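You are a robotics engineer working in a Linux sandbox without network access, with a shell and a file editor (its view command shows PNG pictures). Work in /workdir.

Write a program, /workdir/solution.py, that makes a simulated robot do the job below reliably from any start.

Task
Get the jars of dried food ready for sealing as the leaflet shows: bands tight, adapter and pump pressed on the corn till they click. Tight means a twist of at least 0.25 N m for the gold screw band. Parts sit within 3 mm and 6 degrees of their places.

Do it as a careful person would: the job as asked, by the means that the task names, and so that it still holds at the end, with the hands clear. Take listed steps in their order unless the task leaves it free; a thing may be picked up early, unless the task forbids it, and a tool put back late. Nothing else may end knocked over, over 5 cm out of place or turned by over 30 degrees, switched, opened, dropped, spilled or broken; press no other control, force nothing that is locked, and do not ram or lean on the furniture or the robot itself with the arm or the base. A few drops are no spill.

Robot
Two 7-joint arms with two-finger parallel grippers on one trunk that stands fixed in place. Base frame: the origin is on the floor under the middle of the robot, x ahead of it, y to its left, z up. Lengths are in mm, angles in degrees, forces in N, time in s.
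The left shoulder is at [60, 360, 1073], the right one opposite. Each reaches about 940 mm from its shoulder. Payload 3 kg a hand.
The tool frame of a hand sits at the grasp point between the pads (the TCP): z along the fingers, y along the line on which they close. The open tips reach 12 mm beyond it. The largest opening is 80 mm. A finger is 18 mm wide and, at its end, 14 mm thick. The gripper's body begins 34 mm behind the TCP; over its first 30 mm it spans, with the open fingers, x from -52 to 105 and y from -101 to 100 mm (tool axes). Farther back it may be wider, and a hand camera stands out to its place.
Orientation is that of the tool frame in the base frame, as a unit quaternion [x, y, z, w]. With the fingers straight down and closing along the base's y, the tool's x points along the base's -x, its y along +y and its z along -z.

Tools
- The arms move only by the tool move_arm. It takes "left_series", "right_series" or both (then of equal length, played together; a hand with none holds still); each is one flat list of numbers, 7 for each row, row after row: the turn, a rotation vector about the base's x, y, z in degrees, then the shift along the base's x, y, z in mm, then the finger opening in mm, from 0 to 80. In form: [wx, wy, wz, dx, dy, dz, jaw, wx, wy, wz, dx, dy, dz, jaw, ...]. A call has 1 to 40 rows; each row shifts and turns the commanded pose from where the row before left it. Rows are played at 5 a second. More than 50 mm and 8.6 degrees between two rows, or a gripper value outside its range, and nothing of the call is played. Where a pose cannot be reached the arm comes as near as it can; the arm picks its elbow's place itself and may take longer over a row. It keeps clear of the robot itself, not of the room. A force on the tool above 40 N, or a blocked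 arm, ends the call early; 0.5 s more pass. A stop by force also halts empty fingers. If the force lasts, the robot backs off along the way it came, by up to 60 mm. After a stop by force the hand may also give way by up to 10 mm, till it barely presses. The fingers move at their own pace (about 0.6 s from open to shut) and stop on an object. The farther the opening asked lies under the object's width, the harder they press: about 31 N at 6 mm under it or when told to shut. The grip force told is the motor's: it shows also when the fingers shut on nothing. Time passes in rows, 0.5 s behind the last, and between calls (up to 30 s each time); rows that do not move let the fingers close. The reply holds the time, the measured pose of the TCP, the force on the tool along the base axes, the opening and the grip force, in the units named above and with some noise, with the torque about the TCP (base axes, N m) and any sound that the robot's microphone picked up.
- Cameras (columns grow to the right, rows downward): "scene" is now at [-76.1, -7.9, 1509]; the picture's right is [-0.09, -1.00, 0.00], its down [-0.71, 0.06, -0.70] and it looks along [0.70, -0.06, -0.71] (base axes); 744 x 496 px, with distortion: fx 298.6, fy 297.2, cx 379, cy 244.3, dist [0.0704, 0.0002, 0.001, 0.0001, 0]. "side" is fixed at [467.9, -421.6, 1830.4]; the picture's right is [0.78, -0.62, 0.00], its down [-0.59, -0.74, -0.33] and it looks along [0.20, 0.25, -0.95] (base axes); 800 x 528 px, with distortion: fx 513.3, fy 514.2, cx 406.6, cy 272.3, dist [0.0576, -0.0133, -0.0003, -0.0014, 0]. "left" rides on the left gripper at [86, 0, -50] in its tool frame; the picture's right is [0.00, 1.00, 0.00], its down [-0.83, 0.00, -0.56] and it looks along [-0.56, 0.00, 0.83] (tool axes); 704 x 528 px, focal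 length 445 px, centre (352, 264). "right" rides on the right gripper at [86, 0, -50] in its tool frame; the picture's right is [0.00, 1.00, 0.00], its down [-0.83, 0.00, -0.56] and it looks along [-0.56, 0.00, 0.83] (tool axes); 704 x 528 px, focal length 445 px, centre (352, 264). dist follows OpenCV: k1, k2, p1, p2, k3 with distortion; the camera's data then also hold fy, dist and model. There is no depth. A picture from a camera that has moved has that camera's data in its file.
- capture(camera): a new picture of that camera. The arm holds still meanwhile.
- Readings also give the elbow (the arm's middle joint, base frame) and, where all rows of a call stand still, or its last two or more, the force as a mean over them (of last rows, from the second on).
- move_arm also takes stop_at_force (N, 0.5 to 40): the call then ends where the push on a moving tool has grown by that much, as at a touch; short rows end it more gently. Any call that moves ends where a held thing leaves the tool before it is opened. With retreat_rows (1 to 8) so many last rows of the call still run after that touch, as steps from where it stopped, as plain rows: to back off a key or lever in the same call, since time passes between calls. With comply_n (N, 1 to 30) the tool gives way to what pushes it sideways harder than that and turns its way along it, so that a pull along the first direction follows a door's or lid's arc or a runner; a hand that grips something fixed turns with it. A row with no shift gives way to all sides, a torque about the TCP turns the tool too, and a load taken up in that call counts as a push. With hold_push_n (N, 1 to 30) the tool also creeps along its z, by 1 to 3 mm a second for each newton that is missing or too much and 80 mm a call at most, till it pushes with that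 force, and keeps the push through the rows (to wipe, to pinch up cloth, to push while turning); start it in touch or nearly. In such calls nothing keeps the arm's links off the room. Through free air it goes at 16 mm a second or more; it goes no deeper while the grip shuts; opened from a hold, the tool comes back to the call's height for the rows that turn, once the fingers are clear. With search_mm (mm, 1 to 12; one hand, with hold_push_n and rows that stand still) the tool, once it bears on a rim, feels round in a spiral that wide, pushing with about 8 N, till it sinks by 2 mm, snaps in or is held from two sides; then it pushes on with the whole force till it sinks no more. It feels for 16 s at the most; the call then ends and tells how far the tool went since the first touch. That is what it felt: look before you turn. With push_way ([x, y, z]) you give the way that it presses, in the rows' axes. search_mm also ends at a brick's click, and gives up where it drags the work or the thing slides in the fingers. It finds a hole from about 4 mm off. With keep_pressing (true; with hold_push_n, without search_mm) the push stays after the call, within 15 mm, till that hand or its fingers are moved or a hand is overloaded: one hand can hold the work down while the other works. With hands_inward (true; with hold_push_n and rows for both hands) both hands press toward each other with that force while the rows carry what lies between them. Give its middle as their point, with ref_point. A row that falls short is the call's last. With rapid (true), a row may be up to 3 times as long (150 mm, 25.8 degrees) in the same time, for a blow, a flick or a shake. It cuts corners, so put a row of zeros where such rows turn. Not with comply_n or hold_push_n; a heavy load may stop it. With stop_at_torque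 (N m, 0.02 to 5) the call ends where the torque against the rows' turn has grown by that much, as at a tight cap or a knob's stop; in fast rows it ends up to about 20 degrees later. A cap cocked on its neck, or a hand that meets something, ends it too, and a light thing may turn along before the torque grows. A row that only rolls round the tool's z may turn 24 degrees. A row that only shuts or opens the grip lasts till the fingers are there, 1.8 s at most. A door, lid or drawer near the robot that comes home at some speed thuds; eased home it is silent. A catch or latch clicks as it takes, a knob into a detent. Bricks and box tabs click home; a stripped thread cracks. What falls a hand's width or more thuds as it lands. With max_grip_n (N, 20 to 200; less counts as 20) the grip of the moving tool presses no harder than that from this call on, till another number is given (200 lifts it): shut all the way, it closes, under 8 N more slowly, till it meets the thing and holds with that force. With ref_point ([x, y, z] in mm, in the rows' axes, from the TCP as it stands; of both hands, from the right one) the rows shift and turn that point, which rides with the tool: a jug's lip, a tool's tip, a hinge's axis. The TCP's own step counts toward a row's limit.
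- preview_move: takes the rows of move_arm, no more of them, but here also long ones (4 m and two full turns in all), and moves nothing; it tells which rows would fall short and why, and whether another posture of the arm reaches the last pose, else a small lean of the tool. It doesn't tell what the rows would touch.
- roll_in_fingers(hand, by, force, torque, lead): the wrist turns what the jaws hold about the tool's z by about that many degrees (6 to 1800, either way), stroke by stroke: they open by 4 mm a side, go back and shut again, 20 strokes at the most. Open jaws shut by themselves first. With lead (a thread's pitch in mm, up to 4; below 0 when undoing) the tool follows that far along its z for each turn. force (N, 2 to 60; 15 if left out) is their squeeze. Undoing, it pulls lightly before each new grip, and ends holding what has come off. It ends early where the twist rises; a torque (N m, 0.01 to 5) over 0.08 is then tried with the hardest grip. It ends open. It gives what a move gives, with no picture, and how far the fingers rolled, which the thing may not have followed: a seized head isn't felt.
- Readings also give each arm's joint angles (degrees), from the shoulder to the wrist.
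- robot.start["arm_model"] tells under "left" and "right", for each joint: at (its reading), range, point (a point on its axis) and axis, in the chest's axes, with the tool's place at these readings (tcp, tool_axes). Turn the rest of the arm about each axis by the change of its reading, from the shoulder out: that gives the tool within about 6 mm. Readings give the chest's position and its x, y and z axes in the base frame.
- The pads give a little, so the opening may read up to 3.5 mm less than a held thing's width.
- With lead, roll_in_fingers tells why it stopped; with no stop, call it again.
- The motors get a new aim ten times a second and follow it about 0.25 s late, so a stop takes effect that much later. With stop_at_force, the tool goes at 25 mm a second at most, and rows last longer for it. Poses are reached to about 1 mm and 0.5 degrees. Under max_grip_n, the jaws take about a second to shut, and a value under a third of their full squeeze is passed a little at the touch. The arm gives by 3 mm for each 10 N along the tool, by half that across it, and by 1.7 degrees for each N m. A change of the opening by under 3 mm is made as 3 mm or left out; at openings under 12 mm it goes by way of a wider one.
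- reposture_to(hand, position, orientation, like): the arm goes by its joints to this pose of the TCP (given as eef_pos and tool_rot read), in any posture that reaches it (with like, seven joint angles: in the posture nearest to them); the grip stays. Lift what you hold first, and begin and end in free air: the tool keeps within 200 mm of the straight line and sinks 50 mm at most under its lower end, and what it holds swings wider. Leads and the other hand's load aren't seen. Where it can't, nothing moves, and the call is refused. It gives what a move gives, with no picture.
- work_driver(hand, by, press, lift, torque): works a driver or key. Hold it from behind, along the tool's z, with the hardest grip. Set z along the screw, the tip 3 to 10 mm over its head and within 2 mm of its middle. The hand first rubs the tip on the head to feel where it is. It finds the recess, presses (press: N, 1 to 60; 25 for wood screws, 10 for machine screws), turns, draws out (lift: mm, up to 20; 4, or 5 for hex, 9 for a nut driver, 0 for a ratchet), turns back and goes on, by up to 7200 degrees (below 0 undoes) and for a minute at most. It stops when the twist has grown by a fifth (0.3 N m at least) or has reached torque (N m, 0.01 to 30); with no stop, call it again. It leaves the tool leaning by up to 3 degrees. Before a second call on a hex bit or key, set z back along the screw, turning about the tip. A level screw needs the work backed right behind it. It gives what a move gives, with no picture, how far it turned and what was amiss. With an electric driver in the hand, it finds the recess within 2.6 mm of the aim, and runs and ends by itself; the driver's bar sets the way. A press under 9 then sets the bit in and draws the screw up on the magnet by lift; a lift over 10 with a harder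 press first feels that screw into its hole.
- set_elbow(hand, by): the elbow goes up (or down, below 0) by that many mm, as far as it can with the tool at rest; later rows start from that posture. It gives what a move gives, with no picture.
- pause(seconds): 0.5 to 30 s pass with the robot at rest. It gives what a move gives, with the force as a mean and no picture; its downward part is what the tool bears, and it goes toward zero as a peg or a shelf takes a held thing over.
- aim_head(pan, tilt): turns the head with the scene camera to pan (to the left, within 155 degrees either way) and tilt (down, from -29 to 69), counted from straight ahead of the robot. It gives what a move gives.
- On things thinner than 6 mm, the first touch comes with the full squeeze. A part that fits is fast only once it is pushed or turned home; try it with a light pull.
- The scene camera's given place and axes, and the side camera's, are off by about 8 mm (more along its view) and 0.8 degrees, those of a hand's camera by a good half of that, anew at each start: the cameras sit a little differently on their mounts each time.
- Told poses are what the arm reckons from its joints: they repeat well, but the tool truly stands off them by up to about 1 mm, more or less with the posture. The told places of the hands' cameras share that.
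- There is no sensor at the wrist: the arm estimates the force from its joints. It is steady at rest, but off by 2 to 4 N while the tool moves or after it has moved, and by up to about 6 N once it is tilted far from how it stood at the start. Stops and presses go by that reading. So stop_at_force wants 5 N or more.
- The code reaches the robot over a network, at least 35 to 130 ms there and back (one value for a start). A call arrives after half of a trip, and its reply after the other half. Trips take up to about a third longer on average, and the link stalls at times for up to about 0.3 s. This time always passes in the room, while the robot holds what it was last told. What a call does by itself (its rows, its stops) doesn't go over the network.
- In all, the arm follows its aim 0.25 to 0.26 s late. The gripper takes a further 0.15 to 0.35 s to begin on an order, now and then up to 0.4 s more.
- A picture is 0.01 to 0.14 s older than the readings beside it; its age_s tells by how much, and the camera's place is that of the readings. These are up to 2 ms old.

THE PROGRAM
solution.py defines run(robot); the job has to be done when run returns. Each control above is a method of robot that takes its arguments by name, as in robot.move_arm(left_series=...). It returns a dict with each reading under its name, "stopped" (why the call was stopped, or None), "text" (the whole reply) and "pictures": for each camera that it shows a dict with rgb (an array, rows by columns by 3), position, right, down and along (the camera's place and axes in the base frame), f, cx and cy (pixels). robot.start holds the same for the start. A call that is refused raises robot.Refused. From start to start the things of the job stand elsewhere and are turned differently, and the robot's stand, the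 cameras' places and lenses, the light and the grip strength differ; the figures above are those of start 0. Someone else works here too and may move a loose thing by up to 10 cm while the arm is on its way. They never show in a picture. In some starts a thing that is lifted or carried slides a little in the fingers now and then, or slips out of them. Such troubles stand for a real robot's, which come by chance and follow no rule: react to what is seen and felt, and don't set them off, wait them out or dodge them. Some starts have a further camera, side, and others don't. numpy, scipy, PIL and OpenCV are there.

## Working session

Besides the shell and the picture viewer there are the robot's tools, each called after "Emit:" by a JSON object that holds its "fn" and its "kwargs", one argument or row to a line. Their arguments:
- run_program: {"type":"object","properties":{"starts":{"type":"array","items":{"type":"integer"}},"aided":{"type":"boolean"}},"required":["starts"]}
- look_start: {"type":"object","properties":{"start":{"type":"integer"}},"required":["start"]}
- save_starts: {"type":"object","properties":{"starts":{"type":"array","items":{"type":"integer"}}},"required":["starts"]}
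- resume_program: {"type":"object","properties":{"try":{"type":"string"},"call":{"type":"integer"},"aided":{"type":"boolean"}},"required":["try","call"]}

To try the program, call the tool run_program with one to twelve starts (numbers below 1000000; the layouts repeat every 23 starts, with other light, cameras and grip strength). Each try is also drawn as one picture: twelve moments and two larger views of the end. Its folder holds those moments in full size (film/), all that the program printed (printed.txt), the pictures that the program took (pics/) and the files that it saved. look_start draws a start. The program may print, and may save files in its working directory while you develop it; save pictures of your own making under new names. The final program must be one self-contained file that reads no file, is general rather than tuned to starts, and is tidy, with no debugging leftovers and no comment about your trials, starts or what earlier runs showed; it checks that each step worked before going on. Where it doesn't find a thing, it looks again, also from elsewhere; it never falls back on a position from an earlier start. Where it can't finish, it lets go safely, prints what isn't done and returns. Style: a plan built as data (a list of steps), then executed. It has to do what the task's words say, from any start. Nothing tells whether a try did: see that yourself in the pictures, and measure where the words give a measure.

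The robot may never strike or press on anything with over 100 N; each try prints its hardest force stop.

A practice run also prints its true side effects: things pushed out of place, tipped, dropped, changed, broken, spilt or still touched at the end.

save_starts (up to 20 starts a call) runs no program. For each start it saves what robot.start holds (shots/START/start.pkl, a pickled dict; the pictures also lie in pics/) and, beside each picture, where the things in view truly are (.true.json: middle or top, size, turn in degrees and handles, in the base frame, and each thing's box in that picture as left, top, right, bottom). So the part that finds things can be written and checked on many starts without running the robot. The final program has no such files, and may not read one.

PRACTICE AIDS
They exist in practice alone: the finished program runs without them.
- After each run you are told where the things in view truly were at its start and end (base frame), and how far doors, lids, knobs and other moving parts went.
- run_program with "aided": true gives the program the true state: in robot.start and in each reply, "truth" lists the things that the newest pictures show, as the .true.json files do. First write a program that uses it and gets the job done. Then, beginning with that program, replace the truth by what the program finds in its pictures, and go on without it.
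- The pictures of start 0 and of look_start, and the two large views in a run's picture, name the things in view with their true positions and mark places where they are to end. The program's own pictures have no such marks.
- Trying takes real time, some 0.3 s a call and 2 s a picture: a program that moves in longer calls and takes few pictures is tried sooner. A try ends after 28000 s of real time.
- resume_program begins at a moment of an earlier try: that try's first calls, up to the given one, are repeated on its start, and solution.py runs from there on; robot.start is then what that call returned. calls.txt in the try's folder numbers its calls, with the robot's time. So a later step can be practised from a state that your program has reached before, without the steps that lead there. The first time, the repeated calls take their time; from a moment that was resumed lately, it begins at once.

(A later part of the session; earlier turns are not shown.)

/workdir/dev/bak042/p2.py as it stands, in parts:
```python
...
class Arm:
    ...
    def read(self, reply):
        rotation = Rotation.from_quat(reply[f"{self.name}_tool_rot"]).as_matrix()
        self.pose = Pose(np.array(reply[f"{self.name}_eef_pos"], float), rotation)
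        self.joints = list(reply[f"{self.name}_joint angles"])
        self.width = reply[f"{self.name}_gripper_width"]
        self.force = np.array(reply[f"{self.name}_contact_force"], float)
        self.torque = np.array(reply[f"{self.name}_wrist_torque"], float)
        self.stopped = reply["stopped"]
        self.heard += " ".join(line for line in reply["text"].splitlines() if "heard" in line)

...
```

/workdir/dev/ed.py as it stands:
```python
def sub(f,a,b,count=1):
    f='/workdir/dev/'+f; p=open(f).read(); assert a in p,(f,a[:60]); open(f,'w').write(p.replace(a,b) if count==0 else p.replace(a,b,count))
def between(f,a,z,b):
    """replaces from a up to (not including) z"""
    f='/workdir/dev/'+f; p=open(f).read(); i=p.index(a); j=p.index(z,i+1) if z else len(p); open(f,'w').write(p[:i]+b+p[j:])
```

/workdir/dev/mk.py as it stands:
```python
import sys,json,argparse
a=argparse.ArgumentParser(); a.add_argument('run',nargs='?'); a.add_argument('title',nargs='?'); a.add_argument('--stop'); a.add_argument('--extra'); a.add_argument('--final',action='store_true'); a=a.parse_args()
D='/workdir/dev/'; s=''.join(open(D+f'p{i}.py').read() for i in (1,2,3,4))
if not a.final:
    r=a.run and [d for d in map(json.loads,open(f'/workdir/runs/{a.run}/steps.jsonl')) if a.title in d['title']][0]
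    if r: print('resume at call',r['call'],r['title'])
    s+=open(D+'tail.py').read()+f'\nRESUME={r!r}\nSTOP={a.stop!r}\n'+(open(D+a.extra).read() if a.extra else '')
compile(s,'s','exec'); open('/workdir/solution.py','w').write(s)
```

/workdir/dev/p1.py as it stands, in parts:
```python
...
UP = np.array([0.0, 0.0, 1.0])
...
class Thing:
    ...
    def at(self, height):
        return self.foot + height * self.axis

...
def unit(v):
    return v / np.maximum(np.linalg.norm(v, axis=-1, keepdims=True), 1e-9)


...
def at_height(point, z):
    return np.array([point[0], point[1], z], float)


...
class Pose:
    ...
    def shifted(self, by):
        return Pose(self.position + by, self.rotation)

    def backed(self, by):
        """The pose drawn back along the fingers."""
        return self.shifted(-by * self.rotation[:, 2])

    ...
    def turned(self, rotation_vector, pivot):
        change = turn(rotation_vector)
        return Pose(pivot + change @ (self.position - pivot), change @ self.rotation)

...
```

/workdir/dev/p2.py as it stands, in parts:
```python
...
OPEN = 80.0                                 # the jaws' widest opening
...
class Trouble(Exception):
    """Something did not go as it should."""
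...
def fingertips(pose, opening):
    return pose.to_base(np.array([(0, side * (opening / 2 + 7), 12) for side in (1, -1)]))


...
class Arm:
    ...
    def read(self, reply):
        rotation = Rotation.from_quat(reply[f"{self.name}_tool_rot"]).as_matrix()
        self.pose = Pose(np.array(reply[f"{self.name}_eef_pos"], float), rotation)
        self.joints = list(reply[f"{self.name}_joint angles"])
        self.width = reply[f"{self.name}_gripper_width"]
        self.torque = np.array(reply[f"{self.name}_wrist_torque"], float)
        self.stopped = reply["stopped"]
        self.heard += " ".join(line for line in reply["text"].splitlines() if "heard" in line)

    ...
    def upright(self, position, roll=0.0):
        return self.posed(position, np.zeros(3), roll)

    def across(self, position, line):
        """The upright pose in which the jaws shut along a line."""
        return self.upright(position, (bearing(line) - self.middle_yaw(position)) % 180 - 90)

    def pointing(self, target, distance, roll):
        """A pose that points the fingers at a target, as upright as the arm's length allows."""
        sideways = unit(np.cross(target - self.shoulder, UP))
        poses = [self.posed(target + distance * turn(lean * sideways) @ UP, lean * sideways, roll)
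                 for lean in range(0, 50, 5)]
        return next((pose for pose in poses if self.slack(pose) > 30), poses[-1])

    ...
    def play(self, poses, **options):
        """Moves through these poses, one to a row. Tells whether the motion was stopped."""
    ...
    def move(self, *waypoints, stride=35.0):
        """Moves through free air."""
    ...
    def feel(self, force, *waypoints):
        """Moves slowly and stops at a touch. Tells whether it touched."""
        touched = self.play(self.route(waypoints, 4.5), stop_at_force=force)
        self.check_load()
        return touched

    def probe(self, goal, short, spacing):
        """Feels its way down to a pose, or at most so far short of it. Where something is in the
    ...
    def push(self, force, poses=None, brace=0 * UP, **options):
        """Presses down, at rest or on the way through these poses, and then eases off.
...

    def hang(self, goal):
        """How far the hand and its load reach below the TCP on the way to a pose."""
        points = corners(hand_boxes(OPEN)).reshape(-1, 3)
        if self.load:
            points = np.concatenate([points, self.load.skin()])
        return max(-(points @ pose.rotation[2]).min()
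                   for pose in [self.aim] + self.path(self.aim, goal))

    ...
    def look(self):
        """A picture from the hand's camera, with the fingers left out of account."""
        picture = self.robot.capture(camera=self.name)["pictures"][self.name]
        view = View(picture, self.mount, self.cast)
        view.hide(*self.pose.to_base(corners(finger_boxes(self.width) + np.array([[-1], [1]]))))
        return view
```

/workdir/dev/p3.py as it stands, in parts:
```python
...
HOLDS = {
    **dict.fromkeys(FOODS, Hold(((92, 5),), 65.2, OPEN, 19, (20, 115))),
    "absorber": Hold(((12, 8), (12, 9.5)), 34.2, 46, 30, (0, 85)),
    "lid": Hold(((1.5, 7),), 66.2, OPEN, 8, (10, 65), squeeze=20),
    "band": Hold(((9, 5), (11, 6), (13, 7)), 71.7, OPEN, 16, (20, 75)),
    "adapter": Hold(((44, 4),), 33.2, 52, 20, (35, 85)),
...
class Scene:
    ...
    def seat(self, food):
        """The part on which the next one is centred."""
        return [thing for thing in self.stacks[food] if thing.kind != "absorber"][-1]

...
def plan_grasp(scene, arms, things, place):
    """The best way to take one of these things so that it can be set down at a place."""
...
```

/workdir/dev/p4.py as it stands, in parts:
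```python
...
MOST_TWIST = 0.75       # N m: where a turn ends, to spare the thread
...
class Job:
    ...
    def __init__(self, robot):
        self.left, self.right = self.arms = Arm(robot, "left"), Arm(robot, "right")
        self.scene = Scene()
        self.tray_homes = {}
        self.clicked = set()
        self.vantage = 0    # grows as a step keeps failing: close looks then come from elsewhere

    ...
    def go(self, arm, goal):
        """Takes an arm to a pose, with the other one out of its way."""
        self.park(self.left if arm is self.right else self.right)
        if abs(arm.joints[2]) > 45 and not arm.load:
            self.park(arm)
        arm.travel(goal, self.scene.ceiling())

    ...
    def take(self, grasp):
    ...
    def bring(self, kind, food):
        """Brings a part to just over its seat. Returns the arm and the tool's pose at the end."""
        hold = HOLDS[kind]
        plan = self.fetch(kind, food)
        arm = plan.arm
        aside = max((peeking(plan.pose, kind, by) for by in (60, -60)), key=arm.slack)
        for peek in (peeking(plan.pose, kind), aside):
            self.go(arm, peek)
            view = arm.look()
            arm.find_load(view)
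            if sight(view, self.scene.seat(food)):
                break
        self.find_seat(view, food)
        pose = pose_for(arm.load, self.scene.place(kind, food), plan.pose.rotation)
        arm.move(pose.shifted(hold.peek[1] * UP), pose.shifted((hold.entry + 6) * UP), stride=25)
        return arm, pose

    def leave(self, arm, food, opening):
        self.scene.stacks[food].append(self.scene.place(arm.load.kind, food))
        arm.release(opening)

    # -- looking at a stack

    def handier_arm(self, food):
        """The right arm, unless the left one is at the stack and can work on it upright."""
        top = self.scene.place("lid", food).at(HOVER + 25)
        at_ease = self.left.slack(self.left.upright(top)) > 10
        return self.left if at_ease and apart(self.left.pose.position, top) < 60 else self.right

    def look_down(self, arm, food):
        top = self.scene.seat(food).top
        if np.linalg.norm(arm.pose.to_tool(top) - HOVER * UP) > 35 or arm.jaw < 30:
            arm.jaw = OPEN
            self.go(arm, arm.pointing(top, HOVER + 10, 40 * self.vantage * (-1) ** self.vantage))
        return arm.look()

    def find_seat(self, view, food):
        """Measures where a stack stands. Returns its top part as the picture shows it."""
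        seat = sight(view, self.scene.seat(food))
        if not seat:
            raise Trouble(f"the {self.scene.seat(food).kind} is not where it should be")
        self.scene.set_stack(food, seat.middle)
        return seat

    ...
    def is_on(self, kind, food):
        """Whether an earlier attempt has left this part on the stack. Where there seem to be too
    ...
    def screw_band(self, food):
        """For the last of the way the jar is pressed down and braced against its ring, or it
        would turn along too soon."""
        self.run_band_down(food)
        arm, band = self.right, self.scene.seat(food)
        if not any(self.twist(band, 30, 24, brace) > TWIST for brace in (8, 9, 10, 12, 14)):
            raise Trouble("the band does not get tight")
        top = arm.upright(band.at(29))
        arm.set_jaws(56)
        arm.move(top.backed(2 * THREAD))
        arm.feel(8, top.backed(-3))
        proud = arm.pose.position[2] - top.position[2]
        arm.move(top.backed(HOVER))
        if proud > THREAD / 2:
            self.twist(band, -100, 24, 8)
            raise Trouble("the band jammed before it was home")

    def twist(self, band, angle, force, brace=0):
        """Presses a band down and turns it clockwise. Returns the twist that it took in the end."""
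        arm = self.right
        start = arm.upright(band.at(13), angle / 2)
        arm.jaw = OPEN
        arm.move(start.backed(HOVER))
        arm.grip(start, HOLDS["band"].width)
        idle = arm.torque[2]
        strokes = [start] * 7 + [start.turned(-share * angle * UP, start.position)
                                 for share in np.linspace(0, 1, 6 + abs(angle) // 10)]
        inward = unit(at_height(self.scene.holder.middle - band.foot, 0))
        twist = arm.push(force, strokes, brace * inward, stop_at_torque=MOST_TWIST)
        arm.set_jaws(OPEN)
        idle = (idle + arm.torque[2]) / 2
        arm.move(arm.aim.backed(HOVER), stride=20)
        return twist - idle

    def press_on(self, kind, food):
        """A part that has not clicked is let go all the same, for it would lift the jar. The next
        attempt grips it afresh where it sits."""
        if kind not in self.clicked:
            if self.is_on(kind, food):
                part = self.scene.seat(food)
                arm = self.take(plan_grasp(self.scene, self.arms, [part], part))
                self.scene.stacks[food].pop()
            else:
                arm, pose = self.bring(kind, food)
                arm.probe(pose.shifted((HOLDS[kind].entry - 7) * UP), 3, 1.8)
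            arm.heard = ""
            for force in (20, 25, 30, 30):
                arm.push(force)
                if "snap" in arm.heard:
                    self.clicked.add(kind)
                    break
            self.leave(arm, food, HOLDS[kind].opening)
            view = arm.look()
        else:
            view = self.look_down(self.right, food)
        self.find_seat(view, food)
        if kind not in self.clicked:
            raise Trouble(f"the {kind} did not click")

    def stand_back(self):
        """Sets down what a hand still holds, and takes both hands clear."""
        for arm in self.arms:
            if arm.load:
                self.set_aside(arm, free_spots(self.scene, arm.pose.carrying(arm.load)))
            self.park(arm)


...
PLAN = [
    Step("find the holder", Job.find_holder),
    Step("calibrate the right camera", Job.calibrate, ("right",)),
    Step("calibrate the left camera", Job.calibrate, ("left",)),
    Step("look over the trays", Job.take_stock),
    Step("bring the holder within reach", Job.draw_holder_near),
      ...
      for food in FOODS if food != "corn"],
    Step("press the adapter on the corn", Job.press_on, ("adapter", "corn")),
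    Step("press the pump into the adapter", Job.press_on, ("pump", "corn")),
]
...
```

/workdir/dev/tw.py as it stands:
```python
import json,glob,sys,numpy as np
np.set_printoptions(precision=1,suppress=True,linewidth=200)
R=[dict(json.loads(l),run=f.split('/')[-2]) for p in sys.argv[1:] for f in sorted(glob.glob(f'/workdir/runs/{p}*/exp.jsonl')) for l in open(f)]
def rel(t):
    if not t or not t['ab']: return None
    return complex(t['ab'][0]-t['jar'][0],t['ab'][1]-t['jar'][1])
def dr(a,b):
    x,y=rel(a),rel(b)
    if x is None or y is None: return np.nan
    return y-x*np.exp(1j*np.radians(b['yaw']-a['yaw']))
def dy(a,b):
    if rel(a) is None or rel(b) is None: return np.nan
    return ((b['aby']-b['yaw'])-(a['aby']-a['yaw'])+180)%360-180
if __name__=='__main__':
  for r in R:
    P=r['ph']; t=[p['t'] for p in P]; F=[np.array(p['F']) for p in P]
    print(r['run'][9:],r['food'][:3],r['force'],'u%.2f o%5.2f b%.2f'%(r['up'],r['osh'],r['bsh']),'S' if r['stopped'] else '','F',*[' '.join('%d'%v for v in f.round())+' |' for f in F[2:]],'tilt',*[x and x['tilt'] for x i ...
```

```bash
cd /workdir/dev; cat > tw2.py <<'EOF'
from tw import *
import collections
G=collections.defaultdict(list)
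for r in R:
    P=r['ph']; t=[p['t'] for p in P]; pos=('near' if r['inward'][0]>0 else 'far ')+('R' if r['inward'][1]>0 else 'L')
    if r['stopped']: G[pos,r['mode'],r['force'],r['brace']].append([np.nan]*6+[abs(dr(t[1],t[4]))]); continue
    slip=np.subtract(P[2]['p'],t[2]['jar'])-np.subtract(P[1]['p'],t[1]['jar'])
    v=[P[2]['T'][2]-(P[1]['T'][2]+P[4]['T'][2])/2,-np.dot(P[2]['F'],r['inward']),np.hypot(*slip[:2]),-slip[2],t[2]['tilt'],np.hypot(*P[3]['F'][:2]),abs(dr(t[1],t[4]))]
    G[pos,r['mode'],r['force'],r['brace']].append(v)
    if v[-1]>1.7: print('  event',r['run'],pos,r['mode'],r['force'],r['brace'],np.round(v,1),'%.1f'%abs(dr(t[1],t[2])),P[2]['T'],P[3]['F'])
print('pos mode F br | n stops | twist min/mean/max | brace F | slipxy mean/max | slipz | tilt | easedF | drift rms')
for k,v in sorted(G.items()):
    v=np.array(v); m=np.nanmean(v,0); x=np.nanmax(v,0)
    print(*k,'|',len(v),np.isnan(v[:,0]).sum(),'| %.2f %.2f %.2f | %.0f | %.1f %.1f | %.1f | %.1f | %.1f | %.2f'%(np.nanmin(v[:,0]),m[0],x[0],m[1],m[2],x[2],m[3],m[4],m[5],np.sqrt(np.nanmean(v[:,6]**2))))
EOF
python tw2.py 066 2>/dev/null
```

```text
  event 066_start0 nearR 0 24 8 [0.5 0.9 7.8 4.1 1.  6.7 3. ] 1.2 [-0.94, -0.55, 0.61] [6.5, 1.5, 2.7]
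  event 066_start0 nearL 0 24 8 [ 1.  14.   7.2  2.9  1.   8.3  2.3] 1.0 [0.25, 0.98, 1.02] [-8.1, -1.7, 2.7]
  event 066_start0 nearL 0 24 8 [ 0.7 12.   4.4  3.4  1.   7.2  1.7] 1.3 [0.26, 0.82, 0.69] [-6.6, -2.8, 1.8]
  event 066_start125 nearL 0 24 8 [ 0.7 12.6  3.6  8.9  1.   2.1  1.8] 2.1 [0.24, 0.34, 0.88] [2.0, -0.6, -0.1]
  event 066_start125 far L 0 24 8 [ 0.5 10.2  2.   0.6  2.   1.3  1.9] 1.0 [-0.05, -0.04, 0.56] [0.9, -1.0, 8.3]
pos mode F br | n stops | twist min/mean/max | brace F | slipxy mean/max | slipz | tilt | easedF | drift rms
far L 0 24 8 | 16 0 | 0.28 0.49 0.60 | 11 | 2.4 3.6 | 3.7 | 1.4 | 2.4 | 0.80
far L 1 20 6 | 8 0 | 0.27 0.41 0.49 | 10 | 1.4 2.0 | 1.7 | 0.9 | 2.0 | 0.88
far L 1 24 6 | 8 0 | 0.34 0.56 0.77 | 11 | 2.3 3.8 | 4.5 | 0.6 | 3.6 | 0.62
far L 1 24 8 | 8 1 | 0.47 0.59 0.71 | 14 | 2.1 4.2 | 2.9 | 1.3 | 2.9 | 0.88
far R 0 24 8 | 12 1 | 0.40 0.58 0.70 | 13 | 2.1 4.4 | 4.1 | 0.9 | 3.9 | 0.71
far R 1 20 6 | 6 0 | 0.24 0.41 0.70 | 10 | 0.8 1.8 | 2.0 | 0.3 | 2.3 | 0.75
far R 1 24 6 | 6 0 | 0.33 0.45 0.56 | 9 | 0.5 1.6 | 3.5 | 0.2 | 2.3 | 0.75
far R 1 24 8 | 6 0 | 0.35 0.50 0.65 | 10 | 0.8 1.4 | 2.5 | 0.2 | 1.7 | 0.99
nearL 0 24 8 | 8 0 | 0.65 0.76 1.00 | 13 | 4.5 7.2 | 5.4 | 0.9 | 5.1 | 1.43
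nearL 1 20 6 | 4 0 | 0.41 0.49 0.54 | 11 | 1.1 1.4 | 2.3 | 1.0 | 2.1 | 0.98
nearL 1 24 6 | 4 0 | 0.41 0.48 0.60 | 9 | 0.5 0.9 | 2.3 | 0.0 | 2.1 | 0.73
nearL 1 24 8 | 4 0 | 0.47 0.51 0.53 | 12 | 0.8 1.7 | 3.5 | 0.5 | 1.6 | 1.02
nearR 0 24 8 | 12 1 | 0.39 0.46 0.56 | 8 | 4.5 7.8 | 3.8 | 1.9 | 4.1 | 1.10
nearR 1 20 6 | 6 0 | 0.41 0.60 0.71 | 14 | 2.0 4.2 | 2.5 | 0.8 | 3.8 | 0.53
nearR 1 24 6 | 6 1 | 0.52 0.60 0.74 | 14 | 2.0 4.0 | 2.8 | 0.4 | 2.3 | 1.09
nearR 1 24 8 | 6 1 | 0.58 0.66 0.76 | 16 | 2.8 5.5 | 3.2 | 0.6 | 2.5 | 0.82
```

```bash
cd /workdir/dev; mkdir -p bak057; cp p?.py bak057/; cat > t.py <<'EOF'
import sys; sys.argv=['','066']
from tw import *
for m in (0,1):
    S=[r for r in R if r['mode']==m and not r['stopped']]
    print(m,np.sort([np.hypot(*r['ph'][3]['F'][:2]) for r in S])[-12:],'idle',np.sort([np.hypot(*r['ph'][4]['F'][:2]) for r in S])[[len(S)//2,-5,-1]])
for r in R:
    if r['stopped']: print(r['mode'],[p['F'] for p in r['ph'][2:]],r['ph'][2]['T'],r['ph'][2]['t']['tilt'],'%.1f'%abs(dr(r['ph'][1]['t'],r['ph'][4]['t'])))
EOF
python t.py; grep -A22 "== press the adapter" ../runs/056_start54/log.txt | cut -c1-150; grep -A22 "== press the adapter" ../runs/048_start32/log.txt | tail -12| cut -c1-150
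```

```text
0 [5.  5.2 5.7 5.8 6.5 6.7 7.2 7.2 7.3 7.9 8.3 9. ] idle [1.  1.7 1.9]
1 [4.  4.1 4.5 4.5 4.6 4.7 4.9 4.9 5.1 5.3 6.4 6.4] idle [0.9 1.9 2.3]
1 [[-1.9, -0.7, 1.9], [-1.9, -0.7, 1.9], [0.2, 0.0, -0.7]] [0.0, 0.06, -0.03] 1 1.0
0 [[0.6, 0.8, 0.2], [0.6, 0.8, 0.2], [-0.5, 0.4, -0.5]] [0.1, 0.21, 0.12] 1 0.2
1 [[1.1, 0.0, -0.3], [1.1, 0.0, -0.3], [-0.1, -0.5, -0.3]] [0.02, -0.13, -0.01] 1 0.4
0 [[-0.3, 0.3, 0.4], [-0.3, 0.3, 0.4], [0.9, 1.2, -0.3]] [-0.18, 0.02, 0.01] 1 0.1
1 [[-2.1, -0.8, 3.1], [-2.1, -0.8, 3.1], [0.3, 0.1, 0.8]] [-0.12, -0.11, -0.11] 1 1.0
== press the adapter on the corn (call 361)
   grasp 8 ('right', array([ 729.2, -240.6,  769.9]), 'lean 0 roll -5')
 #362 750s r move7 [ 729.4 -240.1  857.4] F [ 0  0 -2] Tz -0.06 w 52.1 j3 3 ey -324 
 #363 LOOK right
   sight adapter [ 730.4 -242.   769.9] tilt 0.0@-175 e0.78 c1.00  moved [ 1.2 -1.3 -0. ]
 #364 754s r move15 stop_at_force=8 [ 730.4 -240.9  792.1] F [ 0  0 -1] Tz -0.07 w 52.1 j3 3 ey -321 
 #365 755s r move2 max_grip_n=200 [ 730.4 -240.9  792.4] F [0 0 0] Tz -0.07 w 33.0 j3 3 ey -321 
 #366 756s r move2 max_grip_n=200 [ 730.5 -241.   792.4] F [0 0 0] Tz -0.07 w 33.0 j3 3 ey -321 
 #367 759s r move12 [636.6 -48.8 972.5] F [ 0  0 -2] Tz -0.01 w 33.0 j3 12 ey -283 
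 #368 LOOK right
   load [-0.4 -0.2  5. ] pitch 0.1 adapter [636.9 -48.5 949. ] tilt 0.3@-13 e0.86 c0.89 
   sight lid [623.8 -81.  857.2] tilt 0.0@-105 e0.85 c0.95 err [0.8 1.  0.2] moved [-0.7  1.1 -0. ]
   sight lid [623.8 -81.  857.2] tilt 0.0@-105 e0.85 c0.95 err [0.8 1.  0.2] moved [-0.7  1.1 -0. ]
 #369 761s r move5 [624.  -80.9 913.9] F [ 0  0 -2] Tz 0.00 w 33.0 j3 12 ey -288 
 #370 762s r move3 stop_at_force=6 [623.1 -81.  901.5] F [-2  0 -2] Tz -0.01 w 33.0 j3 11 ey -288 
 #371 764s r move8 hold_push_n=20 [622.9 -80.8 891.1] F [-2 -2 14] Tz -0.03 w 32.8 j3 11 ey -287 
 #372 766s r move4 [622.8 -81.  890.8] F [ 2  0 -5] Tz -0.10 w 32.8 j3 11 ey -286  heard: snap
 #373 767s r move2 [622.8 -81.4 891.8] F [ 1  0 -3] Tz -0.17 w 51.8 j3 11 ey -286 
 #374 769s r move4 [623.1 -80.7 956.5] F [ 1 -1 -2] Tz -0.03 w 51.8 j3 12 ey -294 
 #375 LOOK right
   sight adapter [623.5 -79.2 864.7] tilt 0.0@-84 e0.64 c1.00  moved [-0.3  1.7  0. ]
== press the pump into the adapter (call 375)
   grasp inf None
   sight lid [573.5 -12.  857.2] tilt 0.0@-80 e0.94 c0.87 err [-0.5  1.   0.2] moved [0.4 0.4 0. ]
   sight lid [573.5 -12.  857.2] tilt 0.0@-80 e0.94 c0.87 err [-0.5  1.   0.2] moved [0.4 0.4 0. ]
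 #398 732s r move5 [573.2 -12.8 916. ] F [ 0 -1  0] Tz -0.06 w 33.3 j3 14 ey -270 
 #399 733s r move3 stop_at_force=6 [573.4 -12.8 902.9] F [ 0 -1  0] Tz 0.09 w 33.3 j3 13 ey -267 
 #400 735s r move8 hold_push_n=20 [573.  -12.9 894.4] F [-2  0 19] Tz -0.03 w 33.3 j3 13 ey -267 
 #401 736s r move4 [573.3 -12.9 894.5] F [-1 -1  3] Tz -0.06 w 33.3 j3 13 ey -267 
 #402 738s r move8 hold_push_n=25 [573.3 -13.1 890.2] F [ 1  0 23] Tz -0.11 w 33.3 j3 13 ey -266  heard: snap
 #403 740s r move5 [573.4 -13.  890.3] F [0 0 3] Tz -0.11 w 33.3 j3 13 ey -266 
 #404 741s r move2 [572.4 -12.9 889.1] F [0 0 0] Tz -0.07 w 52.3 j3 13 ey -265 
 #405 743s r move4 [572.1 -13.6 953.8] F [ 1 -2  0] Tz -0.30 w 52.3 j3 14 ey -276 
 #406 LOOK right
   sight adapter [574.3 -11.6 864.7] tilt 0.0@-107 e0.90 c0.96  moved [0.8 0.4 0. ]
```

```bash
cd /workdir/dev; grep -n "def plan_pull" -A26 p3.py; python - <<'EOF'
from ed import *
sub('p2.py','''        self.torque = np.array(''','''        self.force = np.array(reply[f"{self.name}_contact_force"], float)
        self.torque = np.array(''')
sub('p2.py','''    def hang(self, goal):''','''    def give_way(self):
        """Yields to a sideways force, so that nothing springs back as the jaws open."""
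        for _ in range(3):
            sideways = at_height(self.force, 0)
            if np.linalg.norm(sideways) > 3:
                self.play([self.aim.shifted(0.3 * sideways)])

    def hang(self, goal):''')
sub('p4.py','for brace in (8, 9, 10, 12, 14)','for brace in (6, 7, 8, 10, 12)')
sub('p4.py','self.twist(band, -100, 24, 8)','self.twist(band, -100, 24, 7)')
between('p4.py','    def twist(self','        arm.jaw = OPEN\n        arm.move(start','''    def twist(self, band, angle, force, brace=0):
        """Presses a band down and turns it clockwise. Returns the twist that it took in the end.
        The jaws shut along the way of a brace, for across it the band would slide out of them."""
        arm, point = self.right, band.at(13)
        inward = unit(at_height(self.scene.holder.middle - band.foot, 0))
        halfway = arm.across(point, inward) if brace else arm.upright(point)
        start = halfway.turned(angle / 2 * UP, point)
''')
sub('p4.py','''        inward = unit(at_height(self.scene.holder.middle - band.foot, 0))
        twist = arm.push(force, strokes, brace * inward, stop_at_torque=MOST_TWIST)
''','''        twist = arm.push(force, strokes, brace * inward, stop_at_torque=MOST_TWIST)
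        arm.give_way()
''')
between('p4.py','    def press_on(self','    def stand_back','''    def push_home(self, arm, kind):
        """Presses on a part, harder and harder till it clicks."""
        for force in (20, 25, 30, 30):
            if "snap" not in arm.heard:
                arm.push(force)
        if "snap" in arm.heard:
            self.clicked.add(kind)

    def check_fit(self, view, kind, food):
        self.find_seat(view, food)
        if kind not in self.clicked:
            raise Trouble(f"the {kind} did not click")

    def press_adapter(self, food):
        """The adapter is let go first, and then pressed under the fingertips. Held in the jaws,
        it would jerk the jar up as it clicks, and toss the absorber."""
        if not self.is_on("adapter", food):
            arm, pose = self.bring("adapter", food)
            arm.heard = ""
            arm.probe(pose.shifted(6.5 * UP), 9.5, 1.8)
            self.leave(arm, food, HOLDS["adapter"].opening)
        arm = self.handier_arm(food)
        if "adapter" not in self.clicked:
            touch = arm.pointing(self.scene.seat(food).top, 12, 0)
            arm.jaw = 14
            self.go(arm, touch.backed(20))
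            arm.feel(5, touch)
            self.push_home(arm, "adapter")
            arm.move(arm.aim.backed(10))
        self.check_fit(self.look_down(arm, food), "adapter", food)

    def press_pump(self, food):
        """A pump that has not clicked is let go all the same, for it would lift the jar. The next
        attempt grips it afresh where it sits."""
        if "pump" in self.clicked:
            self.find_seat(self.look_down(self.right, food), food)
            return
        if self.is_on("pump", food):
            pump = self.scene.seat(food)
            arm = self.take(plan_grasp(self.scene, self.arms, [pump], pump))
            self.scene.stacks[food].pop()
        else:
            arm, pose = self.bring("pump", food)
            arm.probe(pose.shifted(3 * UP), 3, 1.8)
        arm.heard = ""
        self.push_home(arm, "pump")
        self.leave(arm, food, HOLDS["pump"].opening)
        self.check_fit(arm.look(), "pump", food)

''')
sub('p4.py','Job.press_on, ("adapter", "corn")','Job.press_adapter, ("corn",)')
sub('p4.py','Job.press_on, ("pump", "corn")','Job.press_pump, ("corn",)')
EOF
grep -n "def twist" -A22 p4.py; cat ed.py; grep -h -A1 "== press the adapter" ../runs/0{41,42,43,45,46,48,50,56}*/log.txt | grep grasp | sed 's/array.*\])//; s/roll.*//; s/grasp [0-9]*//' | sort | uniq -c
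```

```text
239:def plan_pull(scene, left, right):
240-    """The least shift of the holder between the trays that brings its rings within easy reach."""
241-    points = np.concatenate([thing.skin() for thing in scene.trays + scene.loose])
242-    front = max(tray.skin()[:, 0].min() for tray in scene.trays)
243-    gap = min(scene.holder.distance(points).min() - 1, 4)
244-    options = []
245-    for direction in range(156, 205, 2):
246-        for length in range(0, 250, 5):
247-            shift = length * heading(direction)
248-            holder = replace(scene.holder, middle=scene.holder.middle + shift)
249-            room = holder.distance(points).min()
250-            if length and (room < gap or holder.middle[0] < front + 65):
251-                break
252-            cost = 4 * strain(right, holder, 0) + strain(left, holder, 20) + 0.2 * length
253-            options.append((cost - 0.3 * min(room, 12) * (length > 0), shift))
254-    return min(options, key=lambda option: option[0])[1]
484:    def twist(self, band, angle, force, brace=0):
485-        """Presses a band down and turns it clockwise. Returns the twist that it took in the end.
486-        The jaws shut along the way of a brace, for across it the band would slide out of them."""
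487-        arm, point = self.right, band.at(13)
488-        inward = unit(at_height(self.scene.holder.middle - band.foot, 0))
489-        halfway = arm.across(point, inward) if brace else arm.upright(point)
490-        start = halfway.turned(angle / 2 * UP, point)
491-        arm.jaw = OPEN
492-        arm.move(start.backed(HOVER))
493-        arm.grip(start, HOLDS["band"].width)
494-        idle = arm.torque[2]
495-        strokes = [start] * 7 + [start.turned(-share * angle * UP, start.position)
496-                                 for share in np.linspace(0, 1, 6 + abs(angle) // 10)]
497-        twist = arm.push(force, strokes, brace * inward, stop_at_torque=MOST_TWIST)
498-        arm.give_way()
499-        arm.set_jaws(OPEN)
500-        idle = (idle + arm.torque[2]) / 2
501-        arm.move(arm.aim.backed(HOVER), stride=20)
502-        return twist - idle
503-
504-    def push_home(self, arm, kind):
505-        """Presses on a part, harder and harder till it clicks."""
506-        for force in (20, 25, 30, 30):
def sub(f,a,b,count=1):
    f='/workdir/dev/'+f; p=open(f).read(); assert a in p,(f,a[:60]); open(f,'w').write(p.replace(a,b) if count==0 else p.replace(a,b,count))
def between(f,a,z,b):
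    """replaces from a up to (not including) z"""
    f='/workdir/dev/'+f; p=open(f).read(); i=p.index(a); j=p.index(z,i+1) if z else len(p); open(f,'w').write(p[:i]+b+p[j:])
     36     ('right', , 'lean 0 
     10     ('right', , 'lean 10 
```

```bash
cd /workdir/dev; grep -h -o "heard.*" ../runs/0{41,42,43,45,46,48,50,56}*/log.txt | sort | uniq -c; python - <<'EOF'
from ed import *
sub('p4.py','        self.clicked = set()\n','')
sub('p4.py','''stride=25)
        return arm, pose
''','''stride=25)
        self.left.heard = self.right.heard = ""
        return arm, pose

    def clicked(self):
        """Whether there has been a click since the last part was brought."""
        return any("snap" in arm.heard for arm in self.arms)
''')
between('p4.py','    def push_home(self','    def stand_back','''    def push_home(self, arm):
        for force in (20, 25, 30, 30):
            if not self.clicked():
                arm.push(force)

    def check_fit(self, view, food):
        part = self.find_seat(view, food)
        if not self.clicked():
            raise Trouble(f"the {part.kind} did not click")

    def press_adapter(self, food):
        """The adapter is let go first, and then pressed under the fingertips. Held in the jaws,
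        it would jerk the jar up as it clicks, and toss the absorber."""
        if not self.is_on("adapter", food):
            arm, pose = self.bring("adapter", food)
            arm.probe(pose.shifted(6.5 * UP), 9.5, 1.8)
            self.leave(arm, food, HOLDS["adapter"].opening)
        arm = self.handier_arm(food)
        if not self.clicked():
            touch = arm.pointing(self.scene.seat(food).top, 12, 0)
            arm.jaw = 14
            self.go(arm, touch.backed(20))
            arm.feel(5, touch)
            self.push_home(arm)
            arm.move(arm.aim.backed(10))
        self.check_fit(self.look_down(arm, food), food)

    def press_pump(self, food):
        """A pump that has not clicked is let go all the same, for it would lift the jar. The next
        attempt grips it afresh where it sits."""
        if not self.is_on("pump", food):
            arm, pose = self.bring("pump", food)
            arm.probe(pose.shifted(3 * UP), 3, 1.8)
        elif self.clicked():
            self.check_fit(self.look_down(self.right, food), food)
            return
        else:
            pump = self.scene.seat(food)
            arm = self.take(plan_grasp(self.scene, self.arms, [pump], pump))
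            self.scene.stacks[food].pop()
        self.push_home(arm)
        self.leave(arm, food, HOLDS["pump"].opening)
        self.check_fit(arm.look(), food)

''')
EOF
cat > x12.py <<'EOF'

PLAN[5:]=[s for s in PLAN[5:] if 'corn' in s.title]
EOF
python mk.py --extra x12.py
```

```text
     89 heard: snap
      2 heard: thud
```

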